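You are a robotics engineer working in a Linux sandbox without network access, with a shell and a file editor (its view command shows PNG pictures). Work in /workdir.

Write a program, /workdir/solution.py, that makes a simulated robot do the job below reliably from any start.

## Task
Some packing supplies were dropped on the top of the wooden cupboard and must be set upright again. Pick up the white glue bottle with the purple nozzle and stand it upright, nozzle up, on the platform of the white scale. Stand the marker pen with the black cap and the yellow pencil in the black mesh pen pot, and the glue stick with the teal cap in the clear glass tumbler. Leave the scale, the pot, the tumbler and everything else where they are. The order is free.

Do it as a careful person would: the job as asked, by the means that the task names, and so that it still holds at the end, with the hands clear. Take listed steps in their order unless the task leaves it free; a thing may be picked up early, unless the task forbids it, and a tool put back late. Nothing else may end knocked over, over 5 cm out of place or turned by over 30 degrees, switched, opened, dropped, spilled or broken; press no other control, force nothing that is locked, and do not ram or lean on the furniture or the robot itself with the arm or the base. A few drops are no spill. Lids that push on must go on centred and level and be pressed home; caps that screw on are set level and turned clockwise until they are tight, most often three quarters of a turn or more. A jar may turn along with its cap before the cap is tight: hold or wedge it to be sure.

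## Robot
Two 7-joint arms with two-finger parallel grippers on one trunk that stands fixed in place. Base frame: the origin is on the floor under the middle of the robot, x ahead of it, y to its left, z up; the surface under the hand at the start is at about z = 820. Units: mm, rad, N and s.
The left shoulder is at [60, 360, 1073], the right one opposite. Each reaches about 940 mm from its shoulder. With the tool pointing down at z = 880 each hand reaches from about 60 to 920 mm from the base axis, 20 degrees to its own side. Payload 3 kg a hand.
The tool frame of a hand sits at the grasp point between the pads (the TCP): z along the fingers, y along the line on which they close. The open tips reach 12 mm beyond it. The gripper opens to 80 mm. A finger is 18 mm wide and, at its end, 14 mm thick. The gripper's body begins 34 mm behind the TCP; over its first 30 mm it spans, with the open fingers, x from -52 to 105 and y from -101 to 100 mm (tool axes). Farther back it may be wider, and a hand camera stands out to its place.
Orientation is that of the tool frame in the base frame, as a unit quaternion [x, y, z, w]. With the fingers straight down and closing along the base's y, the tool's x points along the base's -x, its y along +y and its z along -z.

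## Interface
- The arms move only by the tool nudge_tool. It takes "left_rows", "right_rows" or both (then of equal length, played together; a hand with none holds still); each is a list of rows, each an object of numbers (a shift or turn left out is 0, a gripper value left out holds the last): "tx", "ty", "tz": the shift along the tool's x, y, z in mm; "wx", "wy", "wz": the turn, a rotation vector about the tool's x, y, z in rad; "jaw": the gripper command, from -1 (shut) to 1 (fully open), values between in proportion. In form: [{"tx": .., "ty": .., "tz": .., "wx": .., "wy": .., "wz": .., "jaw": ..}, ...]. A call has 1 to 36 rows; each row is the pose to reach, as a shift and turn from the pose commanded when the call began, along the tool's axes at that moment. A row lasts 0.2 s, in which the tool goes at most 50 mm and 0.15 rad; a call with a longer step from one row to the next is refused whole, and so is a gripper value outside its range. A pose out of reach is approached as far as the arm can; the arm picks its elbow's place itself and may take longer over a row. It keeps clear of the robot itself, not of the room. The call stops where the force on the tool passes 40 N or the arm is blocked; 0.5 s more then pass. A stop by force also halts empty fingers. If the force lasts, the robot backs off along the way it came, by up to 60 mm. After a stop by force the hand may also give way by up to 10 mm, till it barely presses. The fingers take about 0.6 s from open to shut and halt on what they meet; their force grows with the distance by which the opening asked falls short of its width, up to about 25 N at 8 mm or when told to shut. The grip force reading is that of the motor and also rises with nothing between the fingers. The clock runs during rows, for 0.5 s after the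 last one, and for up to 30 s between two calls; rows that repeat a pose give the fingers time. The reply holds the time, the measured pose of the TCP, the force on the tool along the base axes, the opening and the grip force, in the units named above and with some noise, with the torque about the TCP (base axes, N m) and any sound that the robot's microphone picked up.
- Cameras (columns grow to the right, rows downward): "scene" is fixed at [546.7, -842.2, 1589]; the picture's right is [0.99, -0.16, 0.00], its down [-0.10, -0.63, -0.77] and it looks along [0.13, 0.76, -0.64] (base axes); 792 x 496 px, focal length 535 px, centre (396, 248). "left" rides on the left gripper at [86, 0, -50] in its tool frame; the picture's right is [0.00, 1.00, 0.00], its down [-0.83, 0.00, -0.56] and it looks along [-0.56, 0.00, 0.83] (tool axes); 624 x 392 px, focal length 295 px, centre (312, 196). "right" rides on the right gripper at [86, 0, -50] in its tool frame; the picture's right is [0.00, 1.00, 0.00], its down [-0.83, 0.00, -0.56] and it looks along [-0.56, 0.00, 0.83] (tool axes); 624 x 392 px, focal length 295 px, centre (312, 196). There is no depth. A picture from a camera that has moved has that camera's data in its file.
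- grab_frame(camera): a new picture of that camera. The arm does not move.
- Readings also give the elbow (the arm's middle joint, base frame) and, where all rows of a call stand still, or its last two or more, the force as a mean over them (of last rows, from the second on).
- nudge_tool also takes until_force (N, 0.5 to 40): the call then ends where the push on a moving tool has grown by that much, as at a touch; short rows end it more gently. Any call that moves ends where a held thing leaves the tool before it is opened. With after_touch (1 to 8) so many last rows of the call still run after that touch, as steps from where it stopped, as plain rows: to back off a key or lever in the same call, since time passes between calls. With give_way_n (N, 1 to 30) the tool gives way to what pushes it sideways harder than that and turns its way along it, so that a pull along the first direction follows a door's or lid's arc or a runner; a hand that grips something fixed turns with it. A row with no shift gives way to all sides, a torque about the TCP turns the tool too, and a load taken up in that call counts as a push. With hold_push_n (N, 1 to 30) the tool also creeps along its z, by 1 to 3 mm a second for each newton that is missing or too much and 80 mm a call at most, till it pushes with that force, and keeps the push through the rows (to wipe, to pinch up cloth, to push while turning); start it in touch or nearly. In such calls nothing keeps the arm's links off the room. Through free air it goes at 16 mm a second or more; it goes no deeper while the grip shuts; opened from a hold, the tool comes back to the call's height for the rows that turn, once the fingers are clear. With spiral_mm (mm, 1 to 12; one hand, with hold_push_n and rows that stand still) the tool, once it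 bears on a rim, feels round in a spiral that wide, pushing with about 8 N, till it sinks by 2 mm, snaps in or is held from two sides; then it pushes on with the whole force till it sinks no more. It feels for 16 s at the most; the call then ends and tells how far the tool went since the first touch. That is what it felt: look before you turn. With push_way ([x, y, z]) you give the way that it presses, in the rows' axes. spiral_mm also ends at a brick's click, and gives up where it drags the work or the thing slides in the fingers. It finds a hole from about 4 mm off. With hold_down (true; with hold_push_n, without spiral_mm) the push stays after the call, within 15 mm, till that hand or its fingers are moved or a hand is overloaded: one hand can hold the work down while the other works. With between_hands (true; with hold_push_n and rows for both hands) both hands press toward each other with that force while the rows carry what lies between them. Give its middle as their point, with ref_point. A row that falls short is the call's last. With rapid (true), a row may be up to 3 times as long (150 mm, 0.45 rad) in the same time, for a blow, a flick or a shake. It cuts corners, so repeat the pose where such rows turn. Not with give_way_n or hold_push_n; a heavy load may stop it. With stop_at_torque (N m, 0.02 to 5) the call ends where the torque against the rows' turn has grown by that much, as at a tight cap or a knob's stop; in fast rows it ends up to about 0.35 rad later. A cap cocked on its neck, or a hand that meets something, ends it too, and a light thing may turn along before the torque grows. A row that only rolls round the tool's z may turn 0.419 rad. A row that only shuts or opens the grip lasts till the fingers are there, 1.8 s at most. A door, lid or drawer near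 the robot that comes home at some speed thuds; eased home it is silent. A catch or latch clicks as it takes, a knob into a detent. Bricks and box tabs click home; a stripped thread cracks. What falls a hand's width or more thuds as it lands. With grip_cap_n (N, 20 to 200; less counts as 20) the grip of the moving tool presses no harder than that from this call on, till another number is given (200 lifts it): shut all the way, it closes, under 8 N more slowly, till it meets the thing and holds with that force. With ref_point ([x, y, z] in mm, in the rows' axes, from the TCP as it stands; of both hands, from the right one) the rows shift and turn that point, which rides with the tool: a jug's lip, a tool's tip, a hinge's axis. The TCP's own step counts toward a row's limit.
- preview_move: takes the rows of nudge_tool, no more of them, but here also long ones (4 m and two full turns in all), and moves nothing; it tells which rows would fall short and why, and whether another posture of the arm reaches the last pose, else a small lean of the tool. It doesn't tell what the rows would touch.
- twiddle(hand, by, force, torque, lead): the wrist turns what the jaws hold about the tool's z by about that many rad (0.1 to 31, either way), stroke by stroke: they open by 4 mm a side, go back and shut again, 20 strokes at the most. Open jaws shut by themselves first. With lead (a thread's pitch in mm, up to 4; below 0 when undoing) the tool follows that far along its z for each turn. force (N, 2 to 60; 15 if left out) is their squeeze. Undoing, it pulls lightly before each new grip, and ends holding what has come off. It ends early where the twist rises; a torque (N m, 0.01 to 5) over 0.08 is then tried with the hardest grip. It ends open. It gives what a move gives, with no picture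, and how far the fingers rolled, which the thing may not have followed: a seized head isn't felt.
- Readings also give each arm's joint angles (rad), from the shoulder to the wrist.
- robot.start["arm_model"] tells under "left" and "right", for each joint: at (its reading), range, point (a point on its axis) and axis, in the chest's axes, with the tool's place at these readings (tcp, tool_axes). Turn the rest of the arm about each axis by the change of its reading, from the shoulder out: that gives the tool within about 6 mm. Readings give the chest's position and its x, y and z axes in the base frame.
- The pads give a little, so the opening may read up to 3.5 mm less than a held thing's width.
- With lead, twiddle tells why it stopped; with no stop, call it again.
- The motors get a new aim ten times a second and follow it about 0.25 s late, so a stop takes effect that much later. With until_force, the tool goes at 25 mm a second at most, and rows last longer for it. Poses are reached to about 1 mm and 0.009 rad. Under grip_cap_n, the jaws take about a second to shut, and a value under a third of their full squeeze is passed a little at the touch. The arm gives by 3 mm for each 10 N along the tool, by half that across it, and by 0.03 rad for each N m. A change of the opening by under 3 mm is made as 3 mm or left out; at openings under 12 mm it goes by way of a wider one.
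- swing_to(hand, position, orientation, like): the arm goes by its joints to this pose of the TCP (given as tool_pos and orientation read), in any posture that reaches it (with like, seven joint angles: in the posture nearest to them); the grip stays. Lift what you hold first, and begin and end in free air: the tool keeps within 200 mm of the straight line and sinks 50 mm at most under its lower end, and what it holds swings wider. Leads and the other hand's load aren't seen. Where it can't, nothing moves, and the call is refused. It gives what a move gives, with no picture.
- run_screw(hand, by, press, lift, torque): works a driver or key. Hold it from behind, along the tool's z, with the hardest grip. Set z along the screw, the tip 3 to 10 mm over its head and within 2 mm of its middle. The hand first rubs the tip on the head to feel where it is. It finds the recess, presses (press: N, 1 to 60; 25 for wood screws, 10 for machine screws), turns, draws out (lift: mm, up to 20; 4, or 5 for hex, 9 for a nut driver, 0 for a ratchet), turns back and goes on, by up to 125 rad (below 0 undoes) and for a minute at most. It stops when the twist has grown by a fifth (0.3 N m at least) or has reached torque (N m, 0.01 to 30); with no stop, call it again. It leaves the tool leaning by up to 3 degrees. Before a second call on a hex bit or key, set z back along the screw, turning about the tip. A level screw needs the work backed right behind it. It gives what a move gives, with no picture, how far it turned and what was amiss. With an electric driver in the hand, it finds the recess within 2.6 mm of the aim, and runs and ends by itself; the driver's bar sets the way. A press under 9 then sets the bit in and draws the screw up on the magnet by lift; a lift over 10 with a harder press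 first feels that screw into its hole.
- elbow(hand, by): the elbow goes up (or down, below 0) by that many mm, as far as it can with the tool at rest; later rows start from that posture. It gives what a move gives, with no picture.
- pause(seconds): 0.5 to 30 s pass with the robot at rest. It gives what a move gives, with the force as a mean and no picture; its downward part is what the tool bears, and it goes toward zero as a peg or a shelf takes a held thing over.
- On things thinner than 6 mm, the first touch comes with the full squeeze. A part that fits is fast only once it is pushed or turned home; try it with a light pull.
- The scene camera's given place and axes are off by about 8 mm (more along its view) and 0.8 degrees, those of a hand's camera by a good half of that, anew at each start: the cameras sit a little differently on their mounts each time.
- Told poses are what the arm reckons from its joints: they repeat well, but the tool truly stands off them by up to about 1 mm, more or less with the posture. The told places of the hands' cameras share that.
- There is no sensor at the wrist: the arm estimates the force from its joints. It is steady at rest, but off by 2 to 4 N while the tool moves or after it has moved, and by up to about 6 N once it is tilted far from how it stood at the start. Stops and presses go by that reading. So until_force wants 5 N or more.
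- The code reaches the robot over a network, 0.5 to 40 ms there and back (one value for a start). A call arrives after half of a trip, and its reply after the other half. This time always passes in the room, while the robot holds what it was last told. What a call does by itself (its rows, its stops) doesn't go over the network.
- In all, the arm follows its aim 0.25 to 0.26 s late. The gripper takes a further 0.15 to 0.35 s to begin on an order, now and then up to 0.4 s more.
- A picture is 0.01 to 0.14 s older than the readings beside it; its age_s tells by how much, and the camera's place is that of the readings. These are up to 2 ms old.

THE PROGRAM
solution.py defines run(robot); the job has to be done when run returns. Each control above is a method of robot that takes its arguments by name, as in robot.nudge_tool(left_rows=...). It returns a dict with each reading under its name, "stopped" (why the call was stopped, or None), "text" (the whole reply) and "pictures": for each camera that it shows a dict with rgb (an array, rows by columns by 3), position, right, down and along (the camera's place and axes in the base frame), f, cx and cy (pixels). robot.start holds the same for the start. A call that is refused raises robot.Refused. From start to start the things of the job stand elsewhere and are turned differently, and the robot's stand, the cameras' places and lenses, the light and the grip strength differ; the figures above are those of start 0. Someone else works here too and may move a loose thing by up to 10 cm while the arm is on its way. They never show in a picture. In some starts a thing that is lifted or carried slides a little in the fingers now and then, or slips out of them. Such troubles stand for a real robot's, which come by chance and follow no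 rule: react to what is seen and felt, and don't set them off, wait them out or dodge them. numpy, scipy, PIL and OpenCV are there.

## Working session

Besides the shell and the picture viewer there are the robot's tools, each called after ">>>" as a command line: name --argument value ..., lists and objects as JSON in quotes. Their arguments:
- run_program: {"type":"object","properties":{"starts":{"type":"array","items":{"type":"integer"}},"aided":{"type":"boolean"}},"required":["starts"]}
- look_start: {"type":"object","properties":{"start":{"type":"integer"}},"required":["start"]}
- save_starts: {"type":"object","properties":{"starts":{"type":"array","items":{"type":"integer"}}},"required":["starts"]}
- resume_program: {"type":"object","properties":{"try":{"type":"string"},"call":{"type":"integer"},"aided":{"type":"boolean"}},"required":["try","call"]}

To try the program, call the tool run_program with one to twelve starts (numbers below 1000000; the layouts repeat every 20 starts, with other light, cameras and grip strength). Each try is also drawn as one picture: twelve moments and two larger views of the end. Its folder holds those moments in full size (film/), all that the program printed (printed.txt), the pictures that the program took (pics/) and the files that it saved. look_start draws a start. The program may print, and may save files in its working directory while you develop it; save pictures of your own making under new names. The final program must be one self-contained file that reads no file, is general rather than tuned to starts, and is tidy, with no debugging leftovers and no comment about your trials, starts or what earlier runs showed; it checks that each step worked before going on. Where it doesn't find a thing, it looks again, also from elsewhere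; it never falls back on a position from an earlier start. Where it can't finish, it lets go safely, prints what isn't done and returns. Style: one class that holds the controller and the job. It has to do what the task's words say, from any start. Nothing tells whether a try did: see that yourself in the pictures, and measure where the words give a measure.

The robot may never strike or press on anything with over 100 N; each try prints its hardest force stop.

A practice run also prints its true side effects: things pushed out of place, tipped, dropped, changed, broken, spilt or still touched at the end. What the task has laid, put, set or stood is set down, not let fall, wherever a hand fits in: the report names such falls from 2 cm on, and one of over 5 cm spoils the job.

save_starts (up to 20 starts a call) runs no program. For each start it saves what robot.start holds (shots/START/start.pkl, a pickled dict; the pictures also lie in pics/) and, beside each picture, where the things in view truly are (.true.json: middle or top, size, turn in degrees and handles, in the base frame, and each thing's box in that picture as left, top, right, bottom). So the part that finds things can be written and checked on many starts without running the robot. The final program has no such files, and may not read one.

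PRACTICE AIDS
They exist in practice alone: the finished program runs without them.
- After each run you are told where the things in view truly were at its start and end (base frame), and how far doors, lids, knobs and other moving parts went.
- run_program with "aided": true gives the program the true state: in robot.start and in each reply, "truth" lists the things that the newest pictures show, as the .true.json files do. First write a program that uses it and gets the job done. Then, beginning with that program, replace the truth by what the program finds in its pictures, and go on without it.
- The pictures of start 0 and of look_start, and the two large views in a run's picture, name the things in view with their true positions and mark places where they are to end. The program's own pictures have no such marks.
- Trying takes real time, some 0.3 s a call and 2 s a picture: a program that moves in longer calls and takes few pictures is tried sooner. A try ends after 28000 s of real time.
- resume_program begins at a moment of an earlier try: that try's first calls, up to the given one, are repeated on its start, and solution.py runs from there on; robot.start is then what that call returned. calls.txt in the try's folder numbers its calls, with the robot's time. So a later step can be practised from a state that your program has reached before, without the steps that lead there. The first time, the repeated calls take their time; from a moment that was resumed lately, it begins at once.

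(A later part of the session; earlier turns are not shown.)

```bash
cd /workdir/dev; cat p2_plan.py
```

```text
# ---------------------------------------------------------------- the robot's body

# Balls (x, y, z, radius) in the tool frame; a finger's y counts outward from the face of its pad.
FINGER = np.array([(x, y, 10.5, 1) for x in (-8, 8) for y in (1, 13)]
                  + [(-2, 7, 4.5, 7), (2, 7, 4.5, 7), (-5, 11, -4, 4), (5, 11, -4, 4),
                     (0, 10, -8, 9.5), (0, 13, -18, 11.5), (0, 15, -29, 12)], float)
PALM = np.array([(0, y, -56, 25) for y in np.linspace(-78, 78, 7)] + [(0, y, -82, 29) for y in (-75, -38, 38, 75)]
                + [(x, y, -47, 14) for x in (-7, 7) for y in (-88, 88)]
                + [(-40, y, z, 17) for y in (-6, 6) for z in (-52, -70)]
                + [(91, 0, -65, 24), (62, 0, -78, 13), (40, 0, -86, 13), (0, -95, -105, 22),
                   (-42, 42, -130, 36), (0, 0, -120, 48), (0, 0, -165, 58), (0, 0, -220, 75)], float)
# Balls along the arm: between which two joints, how far along, radius.
LINKS = np.array([(1, 2, 0.6, 90), (2, 3, 0.5, 100), (3, 4, 0.25, 90), (3, 4, 0.5, 85), (3, 4, 0.75, 90),
                  (4, 5, 0, 95)])
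FINGERS = np.arange(2 * len(FINGER) + len(PALM)) < 2 * len(FINGER)
WRIST, ARM_GAP = 207.0, 15.0
RESTING_JOINTS = np.array([0.0, -0.3, 0.0, 1.6, 0.0, 1.6, -0.8])
JOINT_CARE = np.array([1.0, 1.0, 1.5, 0.3, 0.7, 0.5, 0.1])
SEEDS = RESTING_JOINTS + np.array([(0, 0, 0, 0, q5, 0, q7) for q5 in (-1, 1) for q7 in (-1.5, 1.5)])
SPOKES = unit(np.delete(np.stack(combinations(*[(-1, 0, 1)] * 3), -1), 13, 0))


def hand_balls(width):
    """The balls of both fingers at this opening, then those of the rest of the hand."""
    finger = FINGER + np.multiply.outer(np.asarray(width)[..., None] / 2, (0, 1, 0, 0))
    return np.concatenate([finger, finger * (1, -1, 1, 1), np.broadcast_to(PALM, finger.shape[:-2] + PALM.shape)], -2)


def placed(pose, balls):
    """Balls given in a pose's frame, in the frame that holds the pose."""
    middles = moved(pose, balls[..., :3])
    return np.concatenate([middles, np.broadcast_to(balls[..., 3:], middles.shape[:-1] + (1,))], -1)


def link_balls(joints):
    """The balls along an arm whose joints are at these places."""
    a, b = (joints[..., LINKS[:, k].astype(int), :] for k in (0, 1))
    middles = a + (b - a) * LINKS[:, 2:3]
    return np.concatenate([middles, np.broadcast_to(LINKS[:, 3:], middles.shape[:-1] + (1,))], -1)


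def skin(balls):
    """Points on these balls."""
    return (balls[:, None, :3] + balls[:, None, 3:] * SPOKES).reshape(-1, 3)


def make_arm(model, chest, camera):
    """An arm's kinematics in the base frame; camera is the pose of its camera in the tool frame."""
    axes, tool = unit(model["axis"]), np.array(model["tool_axes"], float)
    cross = np.array([np.cross(np.eye(3), axis) for axis in axes])
    low, high = np.array(model["range"], float).T
    return Record(at=np.array(model["at"], float), low=low, high=high, points=np.array(model["point"]) + chest,
                  axes=axes, cross=cross, camera=camera, tool=frame(np.array(model["tcp"]) + chest, tool[2], tool[0]))


def forward(arm, postures):
    """The tool's poses, the joints' places and the joints' axes for rows of joint angles."""
    angles = postures - arm.at
    turns = np.eye(3) + np.sin(angles)[..., None, None] * arm.cross
    turns += (1 - np.cos(angles))[..., None, None] * (arm.cross @ arm.cross)
    pose, points, axes = np.tile(np.eye(4), (len(postures), 1, 1)), [], []
    spin, shift = np.tile(np.eye(3), (len(postures), 1, 1)), 0
    for j in range(7):
        points.append(spin @ arm.points[j] + shift)
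        axes.append(spin @ arm.axes[j])
        spin = spin @ turns[:, j]
        shift = points[j] - spin @ arm.points[j]
    pose[:, :3, :3], pose[:, :3, 3] = spin, shift
    return pose @ arm.tool, np.stack(points, 1), np.stack(axes, 1)


def jacobian(tools, points, axes):
    return np.swapaxes(np.concatenate([np.cross(axes, tools[:, None, :3, 3] - points) / 300, axes], -1), 1, 2)


def solve(arm, goals, postures, steps=30, relax=True):
    """Postures near the given ones that put the tool at the goals, and which of them do.

    With relax the spare freedom takes the joints away from their stops; else they move as little as they can."""
    for step in range(steps + 1):
        tools, points, axes = forward(arm, postures)
        spin = Rotation.from_matrix(goals[:, :3, :3] @ np.swapaxes(tools[:, :3, :3], 1, 2)).as_rotvec()
        miss = np.hstack([(goals - tools)[:, :3, 3] / 300, spin])
        if step == steps:
            return postures, length(miss) < 0.004
        slope, drift = jacobian(tools, points, axes), np.zeros_like(postures)
        if relax and step < steps - 4:
            drift = 0.1 * JOINT_CARE * (RESTING_JOINTS - postures) + 0.5 * (
                np.maximum(arm.low + 0.7 - postures, 0) - np.maximum(postures - arm.high + 0.7, 0))
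        miss = miss * np.minimum(1, 0.6 / (length(miss) + 1e-9))[:, None] - (slope @ drift[..., None])[..., 0]
        pull = np.linalg.solve(slope @ np.swapaxes(slope, 1, 2) + 0.002 * np.eye(6), miss[..., None])
        postures = np.clip(postures + drift + (pull * slope).sum(1), arm.low + 0.05, arm.high - 0.05)


def strain(arm, postures):
    """The cost of postures; it grows near the joints' stops and where the arm loses a direction of motion."""
    slope = jacobian(*forward(arm, postures))
    mobility = np.sqrt(np.abs(np.linalg.eigvalsh(slope @ np.swapaxes(slope, 1, 2))[:, 0]))
    margin = np.minimum(postures - arm.low, arm.high - postures)
    cost = (np.maximum(0.55 - margin, 0) ** 2).sum(1) * 30 + np.maximum(0.25 - mobility, 0) ** 2 * 150
    cost += 0.2 * (JOINT_CARE * (postures - RESTING_JOINTS) ** 2).sum(1)
    return np.where((margin.min(1) > 0.17) & (mobility > 0.06) & (postures[:, 3] > 0.6), cost, np.inf)


def reach_cost(arm, tools):
    """A quick guess at how hard these poses are to reach."""
    far = length(tools[..., :3, 3] - WRIST * tools[..., :3, 2] - arm.points[0])
    return np.where((far < 795) & (tools[..., 2, 2] < 0.12), np.maximum(far - 690, 0) ** 2 / 2500, np.inf)


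def best_postures(world, hand, tools):
    """For each pose of the tool the best posture found and its cost."""
    arm, now = world.arms[hand], world.postures[hand]
    seeds = np.vstack([SEEDS, now])
    postures, fits = solve(arm, np.repeat(tools, len(seeds), 0), np.tile(seeds, (len(tools), 1)))
    cost = np.full(len(postures), np.inf)
    gap = clearance(world, link_balls(forward(arm, postures[fits])[1]))
    cost[fits] = strain(arm, postures[fits]) + tightness(gap) + 0.25 * length(postures[fits] - now)
    best = cost.reshape(-1, len(seeds)).argmin(1) + len(seeds) * np.arange(len(tools))
    return postures[best], cost[best]


# ---------------------------------------------------------------- keeping clear

def clearance(world, balls, touching=False):
    """How far each set of balls stays from everything. Those marked as touching may touch the top or the scale."""
    points, radius = balls[..., :3], balls[..., 3]
    x, y, height = points[..., 0], points[..., 1], points[..., 2] - world.z
    cells = [(x - ROOM_X[0]) / CELL, (y - ROOM_Y[0]) / CELL, height / CELL - 0.5]
    gap = ndimage.map_coordinates(world.clutter, cells, order=1, mode="nearest")
    gap = np.hypot(gap, np.maximum(ROOM_X[0] - x, 0) + np.maximum(height - ROOM_HEIGHT, 0)) - world.caution
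    gap = np.minimum(gap, np.minimum(world.x[1] + 4 - x, np.minimum(y - world.y[0], world.y[1] - y) + 200))
    support = np.maximum(height, world.x[0] - 40 - x)
    for name, pose in world.poses.items():
        if name in SHAPES:
            gap = np.minimum(gap, thing_gap(SHAPES[name], pose, points))
        elif name in CUPS:
            ring = np.hypot(x - pose[0, 3], y - pose[1, 3]) - CUPS[name].radius
            gap = np.minimum(gap, np.hypot(ring, np.maximum(height - CUPS[name].height, 0)) - 2)
        else:
            beside = np.abs((points - pose[:3, 3]) @ pose[:3, :2]) - SCALE.half
            over, rise = beside.max(-1) < 0, height - SCALE.height
            support = np.where(over, rise, support)
            gap = np.minimum(gap, np.where(over, np.inf, np.hypot(length(np.maximum(beside, 0)), np.maximum(rise, 0))))
    if world.other is not None and gap.size:
        apart = cdist(points.reshape(-1, 3), world.other[:, :3]) - world.other[:, 3]
        gap = np.minimum(gap, apart.min(1).reshape(gap.shape) - ARM_GAP)
    support = np.where(touching & (support - radius > -0.8), np.inf, support)
    return (np.minimum(gap, support) - radius).min(-1)


def clearance_at(world, poses, balls, touching=False):
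    """The clearance of balls at each of many poses, worked out in parts to spare memory."""
    parts = np.array_split(poses, 1 + len(poses) // 250)
    return np.concatenate([clearance(world, placed(part, balls), touching) for part in parts])


def tightness(gap):
    """The cost of passing things by that gap."""
    return np.where(gap > 1, 8 * np.exp(-np.abs(gap) / 5) + 2 * np.exp(-np.abs(gap) / 25), np.inf)


def without(world, name):
    return altered(world, poses={other: pose for other, pose in world.poses.items() if other != name})


def front_limit(world, carrying, ends):
    """The least x for the tool between these two poses: what is carried stays over the top."""
    return min(world.x[0] + 80 if carrying else 340, ends[:, 0, 3].min())


def swing_is_safe(world, arm, start, end, load, carrying):
    """Whether an arm keeps clear and near the straight line while it swings from one posture to another."""
    postures = np.linspace(start, end, 6 + int(25 * np.abs(end - start).max()))
    tools, joints, _ = forward(arm, postures)
    balls, path = np.concatenate([placed(tools, load), link_balls(joints)], 1), tools[:, :3, 3]
    gap, gone = clearance(world, balls), np.r_[0, length(np.diff(balls[:, :len(load), :3], axis=0)).mean(1).cumsum()]
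    need = np.minimum(np.minimum(gap[0] + 0.1 * gone, gap[-1] + 0.1 * (gone[-1] - gone)) - 3, 35)
    front = front_limit(world, carrying, tools[[0, -1]]) - 15
    return ((gap > need).all() and length(path - np.linspace(path[0], path[-1], len(path))).max() < 140
            and path[:, 2].min() > path[[0, -1], 2].min() - 30 and path[:, 0].min() > front)


def route(world, hand, goal, load, carrying, spread, stride):
    """Postures, a stride apart at most, by which an arm can swing to the goal posture, or None."""
    arm, start, random = world.arms[hand], world.postures[hand], np.random.default_rng(0)
    if length(goal - start) < stride and swing_is_safe(world, arm, start, goal, load, carrying):
        return [goal]
    nodes = start + (goal - start) * np.clip(random.uniform(-0.2, 1.2, (1500, 1)), 0, 1)
    nodes += random.normal(size=nodes.shape) * random.uniform(0.05, spread, (len(nodes), 1))
    ends = np.tile([start, goal], (100, 1))
    retreats = shifted(forward(arm, ends)[0], spread * random.normal((-150, 0, 100), 200, (len(ends), 3)))
    nodes[:3 * len(ends):3] = solve(arm, retreats, ends, 4, relax=False)[0]
    tools, joints, _ = forward(arm, nodes)
    good = np.minimum(clearance_at(world, tools, load), clearance(world, link_balls(joints))) > 40
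    good &= (np.minimum(nodes - arm.low, arm.high - nodes).min(1) > 0.2) & (nodes[:, 3] > 0.6)
    good &= tools[:, 0, 3] > front_limit(world, carrying, forward(arm, ends[:2])[0])
    good &= tools[:, 2, 3] < world.z + (330 if carrying else 550)
    nodes = np.vstack([start, goal, nodes[good][:120]])
    apart, passed = cdist(nodes, nodes), {}
    effort = np.where(apart < stride, apart ** 1.2 + 0.5, np.inf)
    for _ in range(700):
        before, path = dijkstra(effort, indices=0, return_predecessors=True)[1], [1]
        if before[1] < 0:
            return None
        while path[0] != 0:
            path.insert(0, before[path[0]])
        for a, b in zip(path, path[1:]):
            if (a, b) not in passed:
                passed[a, b] = swing_is_safe(world, arm, nodes[a], nodes[b], load, carrying)
            if not passed[a, b]:
                effort[a, b] = np.inf
                break
        else:
            return list(nodes[path[1:]])
    return None


def hidden_share(world, places, targets):
    """For each place of a camera: the share of the targets that it can't see."""
    sights = targets + np.linspace(0.06, 0.9, 20)[:, None, None, None] * (places[:, None] - targets)
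    sights = np.concatenate([sights, np.zeros(sights.shape[:-1] + (1,))], -1)
    return (clearance(world, np.moveaxis(sights, 0, 2)) < 0).mean(1)


def vantages(world, hand, places, costs, target, load):
    """Postures, best first, in which a hand's camera looks at the target from one of these places."""
    arm = world.arms[hand]
    cameras = frame(places[:, None], (target - places)[:, None], heading(np.arange(5, 360, 30)))
    cameras[..., :3, :3] = cameras[..., :3, :3] @ turn([-0.15, 0, 0])
    tools = (cameras @ np.linalg.inv(arm.camera)).reshape(-1, 4, 4)
    cost = np.repeat(costs, cameras.shape[1]) + reach_cost(arm, tools) + np.where(tools[:, 0, 3] > 400, 0, np.inf)
    live = np.isfinite(cost)
    cost[live] += tightness(clearance_at(world, tools[live], load) - 38)
    order = [k for k in np.argsort(cost)[:120] if np.isfinite(cost[k])]
    if not order:
        return []
    postures, effort = best_postures(world, hand, tools[order])
    effort += cost[order] + 0.5 * length(postures - world.postures[hand])
    return [postures[k] for k in np.argsort(effort)[:4] if np.isfinite(effort[k])]


# ---------------------------------------------------------------- grasps and moves

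def make_grasps(name):
    """Ways to hold a thing: the tool's pose in the thing's frame, the width held and a cost."""
    shape, grasps = SHAPES[name], []
    for along, roll, bite, cost in HOLDS[name]:
        width = 2 * length(heading(roll)[:2] * (half_width(shape, along), half_width(shape, along, 2)))
        for slant, side in zip(*combinations(SLANTS, (1, -1))):
            out, back = heading(roll + 90), heading(roll + 90, slant)
            depth = max(11.5 * (back @ out) + 9 * abs(back[2]) - bite, 0)
            pose = frame(along * UP + depth * out, -back, side * np.cross(heading(roll), back))
            balls = placed(pose, hand_balls([width + 12, width]))
            gap = thing_gap(shape, np.eye(4), balls[..., :3]) - balls[..., 3]
            if gap[0].min() > 1.5 and gap[1].min() > -1.5:
                grasps.append(Record(pose=pose, width=width, cost=cost))
    return grasps


def rolled(shape, pose):
    """The poses that a shape can't be told from."""
    angles = np.arange(0, 360, 15 if shape.round else 180)
    if shape.round:
        pose = frame(pose[:3, 3], pose[:3, 2], np.cross(UP, pose[:3, 2]) + (1e-6, 0, 0))
    return pose @ frame(np.zeros(3), UP, heading(angles))


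def thing_balls(shape):
    """Balls that fill a shape."""
    along = np.linspace(-1, 1, 13) * shape.half
    wide, thick = half_width(shape, along), half_width(shape, along, 2)
    along = np.clip(along, thick - shape.half, shape.half - thick)
    return np.vstack([np.stack([side * (wide - thick), 0 * along, along, thick], 1) for side in (1, -1)[shape.round:]])


def way_free(world, name, pose):
    """The short first shift by which a thing best comes free of its neighbours."""
    sides = np.vstack([np.zeros(3), 6 * heading(np.arange(0, 360, 45)), 12 * heading(np.arange(0, 360, 45))])
    steps = sides[:, None] + np.array([15, 35, 60, 90])[:, None] * UP
    gap = clearance(world, placed(shifted(pose, steps), thing_balls(SHAPES[name])), True).min(1)
    return sides[np.argmax(np.minimum(gap, 7) - 0.2 * length(sides))] + 15 * UP


def along_way(poses, ways):
    """Poses all along ways that each consist of two shifts from a pose."""
    steps = np.concatenate([np.linspace(0, ways[:, 0], 3)[:-1], np.linspace(ways[:, 0], ways[:, 1], 6)])
    return shifted(poses, steps)


def rate_strokes(world, hand, name, options, rise):
    """Completes options for taking (rise None) or setting down a thing, and adds to their cost.

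    Each gets the jaws' opening, the ways of the empty and of the loaded hand, and the posture in which to enter."""
    arm, each, taking = world.arms[hand], np.arange(len(options)), rise is None
    tools, things = (np.array([getattr(option, key) for option in options]) for key in ("tool", "thing"))
    widths, back = np.array([option.grasp.width for option in options]), -tools[:, :3, 2]

    def rate(way, balls):
        gaps = clearance(world, placed(along_way(tools, way), balls), FINGERS)
        return tightness(gaps.min(0)) + 0.5 * tightness(gaps[-1] - 12)

    empty = np.stack([45 * back, HOVER * back if taking else 70 * back + 55 * UP], 1)
    plays = np.array([13, 7] if taking else [13, 7, 4.5])[:, None]
    openings = np.minimum(widths + 2 * plays, 80)
    opened = np.array([rate(empty, hand_balls(opening)) for opening in openings]) + 6 / plays
    first = np.broadcast_to(way_free(world, name, things[0]) if taking else 15 * UP, back.shape)
    ends = [LIFT * UP, LIFT * unit(UP + 3 * back)] if taking else [(rise - 15) * UP]
    ways = np.array([np.stack([first, first + end], 1) for end in ends])
    loaded = np.array([rate(way, hand_balls(widths)) for way in ways])
    if taking:
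        gaps = [clearance(world, placed(along_way(things, way)[2:], thing_balls(SHAPES[name]))).min(0) for way in ways]
        loaded[1] += 1 + 0.5 * np.maximum(np.minimum(gaps[0], 10) - gaps[1], 0) ** 2
    opening, full = openings[opened.argmin(0), each], ways[loaded.argmin(0), each]
    postures, cost = best_postures(world, hand, tools)
    inward = np.linspace(0.2, 0.8, 4)[:, None, None] * tools[:, :3, 3] * (0, -1, 0) + full[:, 1]
    walled = clearance(world, placed(shifted(tools, inward), PALM[-3:])).min(0) < -15
    cost += opened.min(0) + 0.5 * loaded.min(0) + 8 * walled
    for way in (full, empty) if taking else (empty, full):
        entry = postures
        for poses in along_way(tools, way)[2:]:
            entry, fits = solve(arm, poses, entry, 3, relax=False)
            cost += np.where(fits & (clearance(world, link_balls(forward(arm, entry)[1])) > 0), 0, np.inf)
        cost += 0.3 * strain(arm, entry)
    for k, option in enumerate(options):
        option.cost += cost[k]
        option.opening, option.empty, option.loaded, option.entry = opening[k], empty[k], full[k], entry[k]


def lever(things, tools):
    """How far the heavy bottle's weight acts from the line on which the fingers close."""
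    arm = things[..., :3, 3] + BOTTLE_BALANCE * things[..., :3, 2] - tools[..., :3, 3]
    return (np.cross(arm, UP) * tools[..., :3, 1]).sum(-1)


def lifted(name, option):
    """The grasp that a way of taking leads to: held far from its balance, the bottle swings down between the pads."""
    pull = lever(option.thing, option.tool)
    if name != "glue bottle" or abs(pull) < LONGEST_LEVER:
        return option.grasp
    swings = frame(np.zeros(3), heading(0, -np.sign(pull) * np.arange(0, 90, 3)), (1, 0, 0))
    things = option.tool @ swings @ np.linalg.inv(option.grasp.pose)
    thing = things[np.argmax(np.abs(lever(things, option.tool)) < 0.8 * LONGEST_LEVER)]
    return altered(option.grasp, pose=np.linalg.inv(thing) @ option.tool)


def handicap(world, name, things, tools, taking):
    """The cost of a slanting tool, of a pose like one that has failed, and of the bottle's twist on the pads."""
    cost = (tilt_of(-tools[..., :3, 2]) / 70) ** 4
    for failed in world.failed:
        cost += 4 * (length(moved(tools - failed, 100 * np.eye(3))).max(-1) < 35)
    if name == "glue bottle":
        share = np.abs(lever(things, tools)) / LONGEST_LEVER
        cost += np.where(share < 1, 4.5 * share ** 4, 25 if taking else np.inf)
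    return cost


def options_for(world, hand, name, groups, grasps, rise=None, bias=0.0, tries=3, most=350):
    """For each group of poses of a thing and each grasp: the best way to take it (rise None) or set it down there."""
    world, found = without(world, name), {}
    if not len(groups) or not grasps:
        return found
    tools = groups[:, None] @ np.array([grasp.pose for grasp in grasps])[:, None]
    least = np.array([grasp.width + (12 if rise is None else 9) for grasp in grasps])[:, None]
    least = np.broadcast_to(least, tools.shape[:3])
    plain = handicap(world, name, groups[:, None], tools, rise is None) + bias
    plain += 0.5 * np.array([grasp.cost for grasp in grasps])[:, None]
    x, y, z, height = np.moveaxis(tools[..., 2, :], -1, 0)
    tips = height + 11.5 * z - 9 * np.abs(x) - (least / 2 + 13) * np.abs(y)
    short = np.maximum(world.z - tips, 0)
    if rise:
        tools, plain = shifted(tools, short[..., None] * UP), plain + short
    rough = np.where(short > (10 if rise else 1), np.inf, plain + reach_cost(world.arms[hand], tools))
    for g, live in enumerate(np.isfinite(rough).swapaxes(0, 1)):
        poses, balls = tools[:, g][live], hand_balls(least[0, g, 0])
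        for way in (0 * UP, 70 * (UP if rise else -poses[:, :3, 2])):
            rough[:, g][live] += tightness(clearance_at(world, shifted(poses, way), balls, FINGERS))
    ranked = np.argsort(rough, -1)[..., :tries]
    rough = (np.take_along_axis(rough, ranked, -1) + 1.5 * np.arange(ranked.shape[-1])).reshape(len(groups), -1)
    rough += 2 * rough.argsort().argsort()
    picks = [np.unravel_index(k, ranked.shape) for k in rough.argsort(None)[:most] if np.isfinite(rough.flat[k])]
    options = [Record(hand=hand, key=(s, g), grasp=grasps[g], thing=groups[s, k], tool=tools[s, g, k],
                      cost=plain[s, g, k]) for s, g, k in ((s, g, ranked[s, g, rank]) for s, g, rank in picks)]
    if options:
        rate_strokes(world, hand, name, options, rise)
    for option in sorted(options, key=lambda option: -option.cost):
        if np.isfinite(option.cost):
            found[option.key] = option
    return found


def corrected(world, name, option):
    """A way of taking a thing, made to suit where the thing has now been found; None if little of it would be left."""
    poses = rolled(SHAPES[name], world.poses[name])
    bias = 20 * length(poses[:, :3, 0] - option.thing[:3, 0])
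    fresh = altered(option, thing=poses[bias.argmin()], tool=poses[bias.argmin()] @ option.grasp.pose)
    if length(moved(fresh.tool - option.tool, hand_balls(option.opening)[FINGERS, :3])).max() > 3:
        fresh = options_for(world, option.hand, name, poses[None], [option.grasp], None, bias).get((0, 0))
    return fresh if fresh and length(moved(fresh.tool - option.tool, PALM[:, :3])).max() < 30 else None


def way_up(world, name, option, load):
    """The shifts by which a thing just taken is lifted. One that could roll off the top is first drawn well over it."""
    arm, first, short = world.arms[option.hand], option.loaded[0], world.x[0] + EDGE_BERTH - option.thing[0, 3]
    far, way = combinations((40, 70, 100, 130), range(-60, 61, 20))
    drifts = first + far[:, None] * heading(way) + 12 * UP
    tops = drifts + (LIFT - 12) * UP
    poses = shifted(option.tool, np.concatenate([np.linspace(first, drifts, 10), np.linspace(drifts, tops, 7)[1:]]))
    gap, postures = clearance(world, placed(poses, load)), np.tile(world.postures[option.hand], (len(far), 1))
    good = (gap > np.minimum(gap[0] - 1, 10)).all(0) & (gap[-1] > 25) & SHAPES[name].round
    for tools in poses:
        postures, fits = solve(arm, tools, postures, 3, relax=False)
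        good &= fits & (strain(arm, postures) < 20) & (clearance(world, link_balls(forward(arm, postures)[1])) > 10)
    gain = good * (np.minimum(drifts[:, 0], short) - 0.3 * far - 0.1 * np.abs(drifts[:, 1]) - 15)
    return np.array([first, drifts[gain.argmax()], tops[gain.argmax()]]) if gain.max() > 0 else option.loaded


def goal_poses(world, name):
    """Poses in which a thing may be let go at its home, their costs, and from how high it has to come down."""
    shape, home = SHAPES[name], world.poses[HOMES[name]]
    if HOMES[name] not in CUPS:
        return on_pan(world, home, np.arange(0, 360, 10)), 0.0, SETTING
    cup, pen = CUPS[HOMES[name]], HOMES[name] == "pen pot"
    offsets = np.vstack([np.zeros(3)] + [far * heading(np.arange(0, 360, 60)) for far in ((10, 21) if pen else (10,))])
    which, spin, lean = combinations(range(len(offsets)), np.arange(0, 360, 15), (8, 17) if pen else (0,))
    axes = heading(spin - 90, lean)
    middles = home[:3, 3] + offsets[which] + axes * (shape.half - 0.5 * cup.height)
    poses, rise = resting(shape, frame(middles, axes, heading(spin)), world.z + cup.floor), cup.height + 30
    way = shifted(poses[:, None], np.linspace(0, rise, 12)[:, None] * UP)
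    gap = clearance(without(world, name), placed(way, thing_balls(shape)), True).min(1)
    return poses[gap > 3], 2 * tightness(gap[gap > 3] - 2), rise


def spare_poses(world, name):
    """Groups of poses on the free part of the top where a thing can wait for another grasp, and their costs."""
    shape, others, front = SHAPES[name], without(world, name), world.x[0]
    spots = level_grid(world.z, 20, (front + 70, front + 300), (-460, 461)).reshape(-1, 3)
    headroom = clearance(others, np.c_[spots + 60 * UP, np.zeros(len(spots))][:, None], True)
    merit = np.minimum(headroom, 110) - 0.08 * np.abs(spots[:, 1]) - 0.1 * np.abs(spots[:, 0] - front - 160)
    aims = [(heading(a), heading(a + 90)) for a in range(0, 360, 30)]
    if HOMES[name] != "pen pot":
        aims += [(UP, heading(a)) for a in range(0, 1 if shape.round else 180, 45)]
    chosen = []
    for axis, across in aims:
        poses = resting(shape, frame(spots, axis, across), world.z)
        balls = placed(poses, thing_balls(shape))
        room = np.minimum(clearance(without(others, "scale"), balls, True), balls[..., 0].min(1) - front - 35)
        room[clearance(others, balls + (0, 0, 12, 12), True) < 0] = 0
        left = np.where(room > 15, merit + np.minimum(room, 50), -np.inf)
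        for _ in range(14 if axis[2] and shape.round else 7):
            if np.isfinite(left.max()):
                chosen.append(poses[left.argmax()])
                left = np.where(length(spots - spots[left.argmax()]) < 75, -np.inf, left)
    costs = [5 * (name == "glue stick" and pose[2, 2] < 0.5) + 4 * ramp(pose[0, 3] - front, 130, 60) for pose in chosen]
    return np.array([rolled(shape, pose) for pose in chosen]), np.reshape(costs, (-1, 1, 1))


def cheapest(name, options, count=40):
    """The best of these options, the grasps that they lead to and their costs."""
    best = sorted(options.values(), key=lambda option: option.cost)[:count]
    return best, [lifted(name, option) for option in best], np.array([option.cost for option in best])[:, None]


def plan_move(world, name):
    """The next move for a thing, or None: how to take it, whether it then goes home, and how to set it down."""
    poses, bias, rise = goal_poses(world, name)
    present, takes, ends, plans = rolled(SHAPES[name], world.poses[name]), {}, {}, []
    for hand in HANDS:
        takes[hand] = options_for(world, hand, name, present[None], GRASPS[name], tries=6)
        ends[hand] = options_for(world, hand, name, poses[None], GRASPS[name], rise, bias, tries=8)
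        taken, grasps, costs = cheapest(name, takes[hand])
        puts = options_for(world, hand, name, poses[None], grasps, rise, costs + bias, tries=8)
        plans += [Record(cost=put.cost, take=taken[g], home=True, put=put) for (_, g), put in puts.items()]
    easiest = sum(min((o.cost for hand in HANDS for o in side[hand].values()), default=0) for side in (takes, ends))
    if min((plan.cost for plan in plans), default=np.inf) > easiest + DETOUR:
        spare, waiting = spare_poses(world, name)
        onward = np.full(len(spare), np.inf)
        for hand in HANDS:
            _, grasps, costs = cheapest(name, ends[hand])
            for (s, _), take in options_for(world, hand, name, spare, grasps, None, costs, 2).items():
                onward[s] = min(onward[s], take.cost)
        for hand in HANDS:
            taken, grasps, costs = cheapest(name, takes[hand])
            puts = options_for(world, hand, name, spare, grasps, SETTING, costs + waiting + onward[:, None, None], 2)
            plans += [Record(cost=put.cost + DETOUR / 2, take=taken[g], home=False, put=put)
                      for (_, g), put in puts.items()]
    return min(plans, key=lambda plan: plan.cost, default=None)


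GRASPS = {name: make_grasps(name) for name in SHAPES}
```

```bash
cd /workdir/dev; cat p1b_scene.py; cat fake.py
```

```text
def find_scale(views, z, x, y, step=2.5):
    """The pose of the scale, its x axis pointing from the display to the pan, and how well it fits."""
    grid = level_grid(z + SCALE.height, step, (x[0] - 150, x[1] + 150), (y[0] - 150, y[1] + 150))
    white = np.subtract(*level_map(views, [WHITE, WOOD], grid))
    cells = np.moveaxis(np.mgrid[-60:61, -60:61], 0, -1) * step

    def match(angle):
        inset = (SCALE.half - np.abs(cells @ turn(np.radians(angle) * UP)[:2, :2])).min(-1)
        kernel = np.clip(inset / step, -1, 1) * ramp(inset, -14, -10) * np.where(inset > 12, 0.15, 1)
        score = cv2.filter2D(white, -1, kernel / np.abs(kernel).sum(), borderType=cv2.BORDER_CONSTANT)
        return score.max(), angle, peaks(score, 1, 1)[0]

    rough = max(match(angle) for angle in range(0, 180, 6))[1]
    score, angle, (r, c) = max(match(rough + change) for change in range(-3, 4))
    pose = frame(np.r_[grid[r, c, :2], z], UP, heading(angle))
    deck = moved(pose, level_grid(SCALE.height, 5, (-85, 86), (-60, 61)))
    detail = np.abs(np.diff(level_map(views, [LIGHT], deck)[0], axis=1))
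    return frame(pose[:3, 3], UP, pose[:3, 0] * np.sign(detail[:4].sum() - detail[-4:].sum() + 1e-9)), score


def floor_under(world, pose):
    """The height of what a thing in this pose would rest on."""
    for name, base in world.poses.items():
        off = (pose[:3, 3] - base[:3, 3]) @ base[:3, :2]
        if name in CUPS and length(off) < CUPS[name].radius and pose[2, 3] < world.z + CUPS[name].height:
            return world.z + CUPS[name].floor
        if name == "scale" and (np.abs(off) < SCALE.half).all():
            return world.z + SCALE.height
    return world.z


def on_pan(world, scale, spins):
    """Poses of the bottle standing in the middle of the scale's pan."""
    poses = frame(scale[:3, 3] + SCALE.pan_shift * scale[:3, 0], UP, heading(spins))
    return resting(SHAPES["glue bottle"], poses, world.z + SCALE.height)


def home_poses(world, name):
    """Poses in which a thing may have come to rest at its home."""
    shape, home, ways = SHAPES[name], world.poses[HOMES[name]], np.arange(0, 360, 30)
    if HOMES[name] == "scale":
        return list(on_pan(world, home, ways[:6]))
    if HOMES[name] == "tumbler":
        return [resting(shape, home, world.z + CUPS["tumbler"].floor)]
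    foot, axes = home[:3, 3] - (35 - half_width(shape, -shape.half)) * heading(ways), heading(ways, 30)
    return list(resting(shape, frame(foot + shape.half * axes, axes, UP), world.z + CUPS["pen pot"].floor))


def guess_poses(world, name, views, x, y):
    """Poses from which to fit a thing within these ranges."""
    shape, wide, middle = SHAPES[name], SHAPES[name].half + 10, np.array([np.mean(x), np.mean(y), world.z])
    x, y = (x[0] - wide, x[1] + wide), (y[0] - wide, y[1] + wide)
    guesses = search(shape, views, world.z, x, y, shows_depth(views, middle))
    if name == "pencil":
        guesses += [shifted(guess, -13 * guess[:3, 2]) @ np.diag([1, -1, -1, 1]) for guess in guesses[:3]]
    if not shape.round:
        guesses += [guess @ frame(np.zeros(3), UP, heading(roll)) for guess in guesses[:2] for roll in (45, 90, 135)]
    home = world.poses.get(HOMES[name])
    return guesses + (home_poses(world, name) if home is not None and length(home[:3, 3] - middle) < 130 else [])


def in_a_wall(world, shape, pose):
    """Whether a shape that lies in this pose would pass through the wall of a cup."""
    spine = moved(pose, np.outer(np.linspace(-0.9, 0.9, 40), shape.half * UP))
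    spine = spine[spine[:, 2] < world.z + 50, :2]
    gaps = [length(spine - world.poses[cup][:2, 3]) - CUPS[cup].radius for cup in CUPS.keys() & world.poses.keys()]
    return tilt_of(pose[:3, 2]) > 60 and (np.abs(gaps) < 2).any()


def find(world, name, views, x, y):
    """The likeliest pose of a thing within these ranges, and how well it fits. What is known of it is given credit."""
    known = world.poses.get(name)
    if name == "scale":
        pose, quality = find_scale(views, world.z, x, y)
        about_face = known is not None and pose[:3, 0] @ known[:3, 0] < -0.8
        return pose @ np.diag([-1, -1, 1, 1]) if about_face else pose, quality
    if name in CUPS:
        return find_cup(name, views, world.z, x, y, world.poses)

    def best(guesses, expected):
        fits = [settle(SHAPES[name], guess, views, floor_under(world, guess), expected) for guess in guesses]
        fits = [(pose, quality - 0.3 * in_a_wall(world, SHAPES[name], pose)) for pose, quality in fits]
        return max(fits, key=lambda fitted: fitted[1])

    found = best(guess_poses(world, name, views, x, y), False)
    if known is not None:
        pose, quality = best([known] + (home_poses(world, name) if is_home(world, name) else []), True)
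        if quality > found[1] - 0.05:
            return pose, quality + 0.12
    return found


def solid(name, pose):
    """Points whose hull covers a thing."""
    if name in SHAPES:
        return moved(pose, SHAPES[name].points[:, ::2].reshape(-1, 3))
    if name in CUPS:
        ring = heading(np.arange(0, 360, 15)) * (CUPS[name].radius + 2)
        return moved(pose, np.vstack([ring, ring + (CUPS[name].height + 4) * UP]))
    return moved(pose, np.stack(combinations((-1, 1), (-1, 1), (0, 1)), -1) * np.r_[SCALE.half, SCALE.height])


def is_home(world, name, pose=None):
    """Whether a thing stands where it belongs, as it was last found or in the given pose."""
    pose, home = world.poses.get(name) if pose is None else pose, world.poses.get(HOMES[name])
    if pose is None or home is None:
        return False
    tilt, low = tilt_of(pose[:3, 2]), lowest(SHAPES[name], pose) - world.z
    if HOMES[name] in CUPS:
        foot = pose[:3, 3] - np.sign(pose[2, 2]) * SHAPES[name].half * pose[:3, 2]
        inside = length((foot - home[:3, 3])[:2]) < CUPS[HOMES[name]].radius + 6
        return inside and min(tilt, 180 - tilt) < 50 and low < 35
    off = (pose[:3, 3] - home[:3, 3]) @ home[:3, :2] - (SCALE.pan_shift, 0)
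    return tilt < 10 and np.abs(off).max() < SCALE.pan_half - 33 and abs(low - SCALE.height) < 12


# ---------------------------------------------------------------- the cupboard and its clutter

def find_top(views, z, step=2.0):
    """The ranges of x and y that the cupboard's top covers."""
    grid = level_grid(z, step)
    wood, light = level_map(views, [WOOD, LIGHT], grid)
    xs, ys = grid[:, 0, 0].astype(float), grid[0, :, 1].astype(float)
    middle = np.abs(ys) < 400
    back = xs[np.flatnonzero(np.percentile(wood[:, middle], 75, axis=1) > 0.5)[-1]]
    edge = np.abs(np.median(light[3:, middle] - light[:-3, middle], axis=1))
    front = xs[2 + np.argmax(edge * (xs[3:] > back - 550) * (xs[3:] < back - 350))]
    across = ys[np.percentile(wood[(xs > back - 200) & (xs < back)], 75, axis=0) > 0.5]
    return (front, back), (across[0], across[-1])


def agreement(views, z):
    """Over a level grid: how well the views agree on the pattern there (1 at best)."""
    grid, total, power, count = level_grid(z, 3.0), 0, 0, 0
    for view in views:
        there = covered(altered(view, clear=view.clear * (1 - view.known)), grid, 1.5)[..., None].astype(np.float32)
        tones = draped(view, tones_of(view, [LIGHT, RED, BLUE]), grid)
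        fine, broad = (cv2.GaussianBlur(tones * there, (0, 0), blur)
                       / (cv2.GaussianBlur(there, (0, 0), blur)[..., None] + 1e-3) for blur in (0.7, 2))
        pattern = (fine - broad) * there
        total, power, count = total + pattern, power + pattern ** 2, count + there
    shared, whole = (cv2.GaussianBlur(a.sum(-1), (0, 0), 7) for a in (total ** 2 - power, power * (count - 1)))
    return shared / (whole + 1e-6)


def find_flat(views, z):
    """Over a level grid: where a pattern lies flat on the top, as on paper or in a shadow."""
    level, *higher = (agreement(views, z + height) for height in (0.5, 12, 28))
    return (level > np.maximum(np.max(higher, 0) + 0.15, 0.4)).astype(np.uint8)


def nearby_median(value, sure):
    """At each pixel the median of value nearby, taken from the sure pixels."""
    filled = np.where(sure > 0.5, value, nearby_mean(value, sure))
    low, span = filled.min(), np.ptp(filled) / 255 + 1e-6
    return cv2.medianBlur(((filled - low) / span).astype(np.uint8), 71) * span + low


def backdrop(view, world, flat):
    """For each pixel of a view: 1 where it shows the bare top or wall, -1 where it shows a strange thing, else 0."""
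    spot = on_level(view, np.moveaxis(np.indices(view.clear.shape)[::-1], 0, -1), world.z)
    x, y = spot[..., 0], spot[..., 1]
    inset = np.minimum(world.x[1] - x, np.minimum(y - world.y[0], world.y[1] - y))
    on_top, on_wall = (x > world.x[0]) & (inset > 8), (x > world.x[0]) & (inset < -8)
    light, red, blue = cv2.split(cv2.GaussianBlur(tones_of(view, [LIGHT, RED, BLUE]), (0, 0), 1.0))
    sure = view.clear * on_top * ramp(tones_of(view, WOOD), 0.7, 1)
    odd = (red - blue < 0.78 * nearby_median(red - blue, sure)) | (blue < -0.55)
    detail = np.abs(light - cv2.GaussianBlur(light, (0, 0), 2))
    odd |= (light > nearby_median(light, sure) + 0.2) | (detail > 0.045)
    odd &= read(flat, (spot[..., 1::-1] - (ROOM_Y[0], ROOM_X[0])) / 3, cv2.INTER_NEAREST) == 0
    rough = (detail > 0.02) & (inset < -25)
    sure = (view.clear * on_wall * ~rough * (np.hypot(red + 0.065, blue) < 0.1)).astype(np.float32)
    rough |= np.hypot(red - nearby_mean(red, sure, 3), blue - nearby_mean(blue, sure, 3)) > 0.06
    thing = cv2.medianBlur(((on_top & odd | on_wall & rough) * view.clear).astype(np.uint8), 3)
    strange = cv2.morphologyEx(thing * (1 - view.known), cv2.MORPH_CLOSE, np.ones((13, 13), np.uint8))
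    holes, _ = ndimage.label(strange == 0)
    strange |= np.bincount(holes.ravel())[holes] < 3000
    return (view.clear * (x > world.x[0]) * (1.0 - 2 * strange - thing * view.known * (1 - strange))).astype(np.float32)


def count_votes(views, world, flat):
    """For each cell over the top: how many views show the bare top or wall along it, and how many a strange thing."""
    grids = [level_grid(world.z + height, CELL) for height in np.arange(CELL / 2, ROOM_HEIGHT, CELL)]
    votes = 0
    for view in views:
        image = backdrop(view, world, flat)
        said = np.stack([draped(view, image, grid, cv2.INTER_NEAREST) for grid in grids], -1)
        votes = votes + np.array([said > 0, said < 0], np.uint8)
    return votes


def carve(free, taken, back):
    """The cells that may hold a strange thing: views show one along them, and next to none shows none."""
    behind = np.arange(*ROOM_X, CELL) - back
    held = (taken >= 2) & (free <= taken // 4) & (behind < 10)[:, None, None]
    labels, _ = ndimage.label(ndimage.binary_opening(held, np.ones((2, 2, 2))))
    rooted = np.zeros(labels.max() + 1, bool)
    rooted[labels[:, :, :4]] = True
    rooted[labels[behind > 0]] = True
    held = (rooted | (np.bincount(labels.ravel()) > 600))[labels] & (labels > 0)
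    for k in range(1, held.shape[2]):
        held[..., k] |= held[..., k - 1] & (free[..., k] == 0)
    return held


def distances(cells):
    """How far each cell lies from the nearest of these."""
    level = np.array([cv2.distanceTransform(1 - layer, cv2.DIST_L2, cv2.DIST_MASK_PRECISE)
                      for layer in np.moveaxis(cells, -1, 0).astype(np.uint8, order="C")])
    level, heights = np.minimum(level, 999) ** 2, np.arange(len(level), dtype=np.float32)[:, None, None]
    return CELL * np.sqrt(np.stack([(level + (heights - height) ** 2).min(0) for height in heights], -1))
"""kinematic stand-in for the robot; truth-based perception. fake.py L3 R17 ... (layout or random)"""
import sys,time,traceback,numpy as np,sol as M,common
from t3 import world
from debug import d
from scipy.spatial.transform import Rotation as Rot
np.set_printoptions(precision=0,suppress=True,linewidth=200)
import os; SLIP=float(os.environ.get('SLIP',0))
M.shows_depth=lambda *a: True
def gap(W,n):
    if n in M.CUPS:
        b=np.array([np.r_[W.poses[n][:2,3],W.z+h,41] for h in(42,55)]); return M.clearance(M.altered(M.without(W,n),caution=-4),b,True)
    return M.clearance(M.altered(M.without(W,n),caution=-4),M.placed(W.poses[n],M.thing_balls(M.SHAPES[n])),True)
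def layout(a):
    k=int(a[1:]); W=world(k%20)
    if a[0]=='L': return W
    r=np.random.default_rng(k); o=W.poses['scale'][:3,3]-[696,250,0]; o[2]=W.z
    for n in('glue stick','marker','glue bottle','tumbler','pen pot'): del W.poses[n]
    def put(n,x,y,ax,need=0):
        for _ in range(500):
            p=o+[r.uniform(*x),r.uniform(*y),0]; A=ax(); P=M.frame(p,A,np.cross([0,1e-3,1],A))
            W.poses[n]=M.resting(M.SHAPES[n],P,W.z) if n in M.SHAPES else P
            S=W.poses['scale']; off=np.abs((M.solid(n,W.poses[n])-S[:3,3])@S[:3,:2])-M.SCALE.half
            if gap(W,n)>need and off.max(1).min()>0 and M.solid(n,W.poses[n])[:,0].min()>W.x[0]-15: return
        raise ValueError(n)
    put('tumbler',(620,955),(-400,-300),lambda:M.UP); put('pen pot',(630,945),(-390,-180),lambda:M.UP)
    put('glue stick',(560,970),(280,665),lambda:M.UP); put('marker',(549,790),(340,670),lambda:M.heading(r.uniform(0,360)))
    for sp in (2,10,25,50,80,120):
        try: put('glue bottle',(718-sp,718+sp),(-358-sp/2,-358+sp/2),lambda:M.heading(92+r.uniform(-1,1)*min(sp,30)),-1); break
        except ValueError: pass
    return W
class Fake:
    class Refused(Exception): pass
    def __init__(s,W,st,seed):
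        s.W=W; s.q=dict(W.postures); s.w={h:80. for h in M.HANDS}; s.held=None; s.start=st; s.r=np.random.default_rng(seed); s.notes=[]; s.n=0; s.low=99; s.path=[]; s.slip=SLIP
    def tool(s,h): return M.forward(s.W.arms[h],s.q[h][None])[0][0]
    def reply(s,stop=None):
        s.n+=1; r=dict(stopped=stop)
        for h in M.HANDS:
            T=s.tool(h); r.update({h+'_tool_pos':T[:3,3],h+'_orientation':Rot.from_matrix(T[:3,:3]).as_quat(),h+'_joint angles':s.q[h],h+'_width':s.w[h]})
        return r
    def check(s,h,what):
        T,J,_=M.forward(s.W.arms[h],s.q[h][None]); o=M.OTHER[h]; To,Jo,_=M.forward(s.W.arms[o],s.q[o][None])
        W=M.altered(s.W,caution=-10,other=np.vstack([M.placed(To[0],M.hand_balls(s.w[o])),M.link_balls(Jo[0])])-[0,0,0,15])
        B=np.vstack([M.placed(T[0],M.hand_balls(s.w[h])),M.link_balls(J[0])])
        if s.held and s.held[0]==h:
            n=s.held[1]; s.W.poses[n]=T[0]@s.held[2]; W=M.without(W,n); s.path.append(s.W.poses[n])
            if what=='swing': B=np.vstack([B,M.placed(s.W.poses[n],M.thing_balls(M.SHAPES[n]))])
        g=M.clearance(W,B[:,None]+[0,0,0,0],True); 
        if g.min()<(-3.5 if what=='nudge' else 8): s.hit=min(s.hit,(g.min(),what,h,int(g.argmin()),tuple(B[g.argmin(),:3].round())))
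    def drop(s):
        h,n,_=s.held; S=M.SHAPES[n]; r=s.r; P=s.path[r.integers(len(s.path))]; keep=s.W.poses[n]; sc=s.W.poses['scale']
        if s.path[-1][2,3]<s.path[0][2,3]-5 and M.length((s.path[-1]-s.path[0])[:2,3])<5: return
        for k in range(400):
            a=np.degrees(np.arctan2(P[1,2],P[0,2]))+r.normal()*(15+k/4) if abs(P[2,2])<.8 else r.uniform(0,360); A=M.heading(a)
            p=P[:3,3]+np.r_[r.normal(size=2)*(15+k/4),0]+S.round*r.normal()*30*np.cross(M.UP,A)
            Q=M.frame(p,A,np.cross(M.UP,A)); Q=s.W.poses[n]=M.resting(S,Q,M.floor_under(M.altered(s.W,poses={'scale':sc}),Q))
            off=(np.abs((M.solid(n,Q)-sc[:3,3])@sc[:3,:2])-M.SCALE.half).max(1); on=M.lowest(S,Q)>s.W.z+9
            cup=min(M.length((Q-s.W.poses[c])[:2,3]) for c in M.CUPS)<45
            if gap(s.W,n)>-1 and not cup and (np.mean(off<0)>.7 if on else off.min()>0) and Q[0,3]>s.W.x[0]+10:
                s.held=None; s.w[h]=0; s.notes.append(f'SLIP{Q[:2,3]}a{a%360:.0f}'+'S'*int(on)); return
        s.W.poses[n]=keep
    def done(s,stop=None):
        if s.held and s.path and s.r.random()<s.slip: s.drop()
        s.path=[]
        if s.hit[0]<99: s.notes.append(f'HIT@{s.n} {s.hit[0]:.0f} {s.hit[1:4]} {np.array(s.hit[4])}')
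        return s.reply(stop)
    def pause(s,seconds): return s.reply()
    def swing_to(s,hand,position,orientation,like):
        s.hit=(99,)
        for q in np.linspace(s.q[hand],like,25): s.q[hand]=q; s.check(hand,'swing')
        return s.done()
    def nudge_tool(s,until_force=None,**k):
        s.hit=(99,)
        for key,rows in k.items():
            h=key[:-5]; T0=s.tool(h); arm=s.W.arms[h]
            if len(rows)>36: raise s.Refused('too many rows')
            if 'jaw' in rows[0]: s.jaw(h,40*(rows[0]['jaw']+1)); continue
            for r in rows:
                D=np.eye(4); D[:3,3]=[r['tx'],r['ty'],r['tz']]; D[:3,:3]=M.turn([r['wx'],r['wy'],r['wz']]); z0=s.tool(h)[2,3]
                s.q[h]=M.solve(arm,(T0@D)[None],s.q[h][None],5,False)[0][0]; s.check(h,'nudge')
                if until_force and s.held and s.held[0]==h and s.tool(h)[2,3]<z0-.2:
                    n=s.held[1]; P=s.W.poses[n]
                    if M.lowest(M.SHAPES[n],P)<M.floor_under(s.W,P): return s.done('touch')
        return s.done()
    def jaw(s,h,w):
        if w<1:
            T=s.tool(h); n=min(M.SHAPES,key=lambda n:M.thing_gap(M.SHAPES[n],s.W.poses[n],T[:3,3])); P=s.W.poses[n]; y=P[:3,:3].T@T[:3,1]; a=(T[:3,3]-P[:3,3])@P[:3,2]
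            w=2*M.length(y[:2]*[M.half_width(M.SHAPES[n],a),M.half_width(M.SHAPES[n],a,2)])
            g=M.lifted(n,M.Record(thing=P,tool=T,grasp=M.Record(pose=np.linalg.inv(P)@T))); s.held=(h,n,np.linalg.inv(g.pose))
        elif s.held and s.held[0]==h:
            n=s.held[1]; s.held=None; P=s.W.poses[n]; s.W.poses[n]=M.resting(M.SHAPES[n],P,M.floor_under(s.W,P))
            if M.HOMES[n]=='pen pot' and M.is_home(s.W,n): s.rest=n
        s.w[h]=w
class Job(M.Job):
    def __init__(s,W,seed,trouble):
        st=common.load(seed%20); s.F=Fake(W,st,seed); M.Job.__init__(s,s.F); s.trouble=trouble; s.verbose=False
        for h in M.HANDS: W.arms[h].camera=s.world.arms[h].camera
    def note(s,x): s.F.notes.append(x)
    def survey(s):
        W=s.F.W; vars(s.world).update(x=W.x,y=W.y,z=W.z,clutter=W.clutter)
        for n in M.SURE: s.locate(n,[1])
    def snap(s,*h):
        n=getattr(s.F,'rest',None)
        if n:
            c=M.home_poses(s.F.W,n); P=s.F.W.poses[n]; s.F.W.poses[n]=max(c,key=lambda Q:Q[:2,2]@P[:2,2]+.05*s.F.r.normal()); s.F.rest=None
        return [1]*len(h)
    def learn_clutter(s,v): pass
    def locate(s,n,views,near=None,deep=False):
        if not views: return False
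        s.world.poses[n]=M.shifted(s.F.W.poses[n],np.r_[s.F.r.normal(size=2)*.7,0]); s.last_seen[n]=s.world.poses[n][:3,3]; return True
    def check_grip(s,v):
        h,n,G=s.F.held; 
        if s.F.r.random()<s.trouble:
            T=s.F.tool(h); P=T@G; dz=s.F.r.uniform(3,12); ax=P[:3,2]; mv=-dz*(ax*ax[2]+.3*(M.UP-ax*ax[2])); G=np.linalg.inv(T)@M.shifted(P,mv); s.F.held=(h,n,G)
        s.held.grasp=M.Record(pose=np.linalg.inv(G),width=s.held.grasp.width,cost=0.)
    def check_home(s,n,v): return True
    def aim(s,w,h,p,c,t):
        r=M.Job.aim(s,w,h,p,c,t)
        if not r: s.note(f'aim{"W" if len(p)>100 else ""} {h[0]} {t}')
        return r
    def plan(s,n):
        p=M.Job.plan(s,n)
        if p is None: s.note(f'NONE {n} {s.world.poses[n][:3,3]}')
        else: s.note(f"{n[-6:]}:{p.take.hand[0]}{p.take.cost:.0f}{'H' if p.home else 's'}"+(f'c{s.world.caution:.0f}' if s.world.caution<4 else ''))
        if s.verbose and p: print(s.F.n,n,d(p.take),'->',d(p.put))
        return p
    def take(s,*a):
        r=M.Job.take(s,*a)
        if 0 and r and M.length((s.F.tool(a[1].hand)-a[1].tool)[:3,3]-a[1].loaded[1])>20: s.note(f'drift{(s.F.tool(a[1].hand)-a[1].tool)[:2,3]}')
        if not r: s.note('miss')
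        return r
    def back_off(s):
        t=traceback.format_exc().strip().split('\n')[-1]
        if 'slipped' not in t: s.note('BACKOFF '+t[14:90])
        M.Job.back_off(s)
    def let_go(s): s.note('LETGO'); M.Job.let_go(s)
if __name__=='__main__':
    import io,contextlib
    for a in sys.argv[1:]:
        if a=='-v': continue
        t=time.time(); J=Job(layout(a),int(a[1:]),.3); J.verbose='-v' in sys.argv
        with contextlib.redirect_stdout(sys.stdout if J.verbose else io.StringIO()): J.run()
        ok=all(M.is_home(J.F.W,n) for n in M.HOMES)
        if not ok and SLIP: import pickle; pickle.dump(J.world,open(f'/tmp/fail_{a}.pkl','wb'))
        print(a,'ok' if ok else 'FAIL',f'{time.time()-t:.0f}s',' | '.join(J.F.notes)[:700],flush=True)
```

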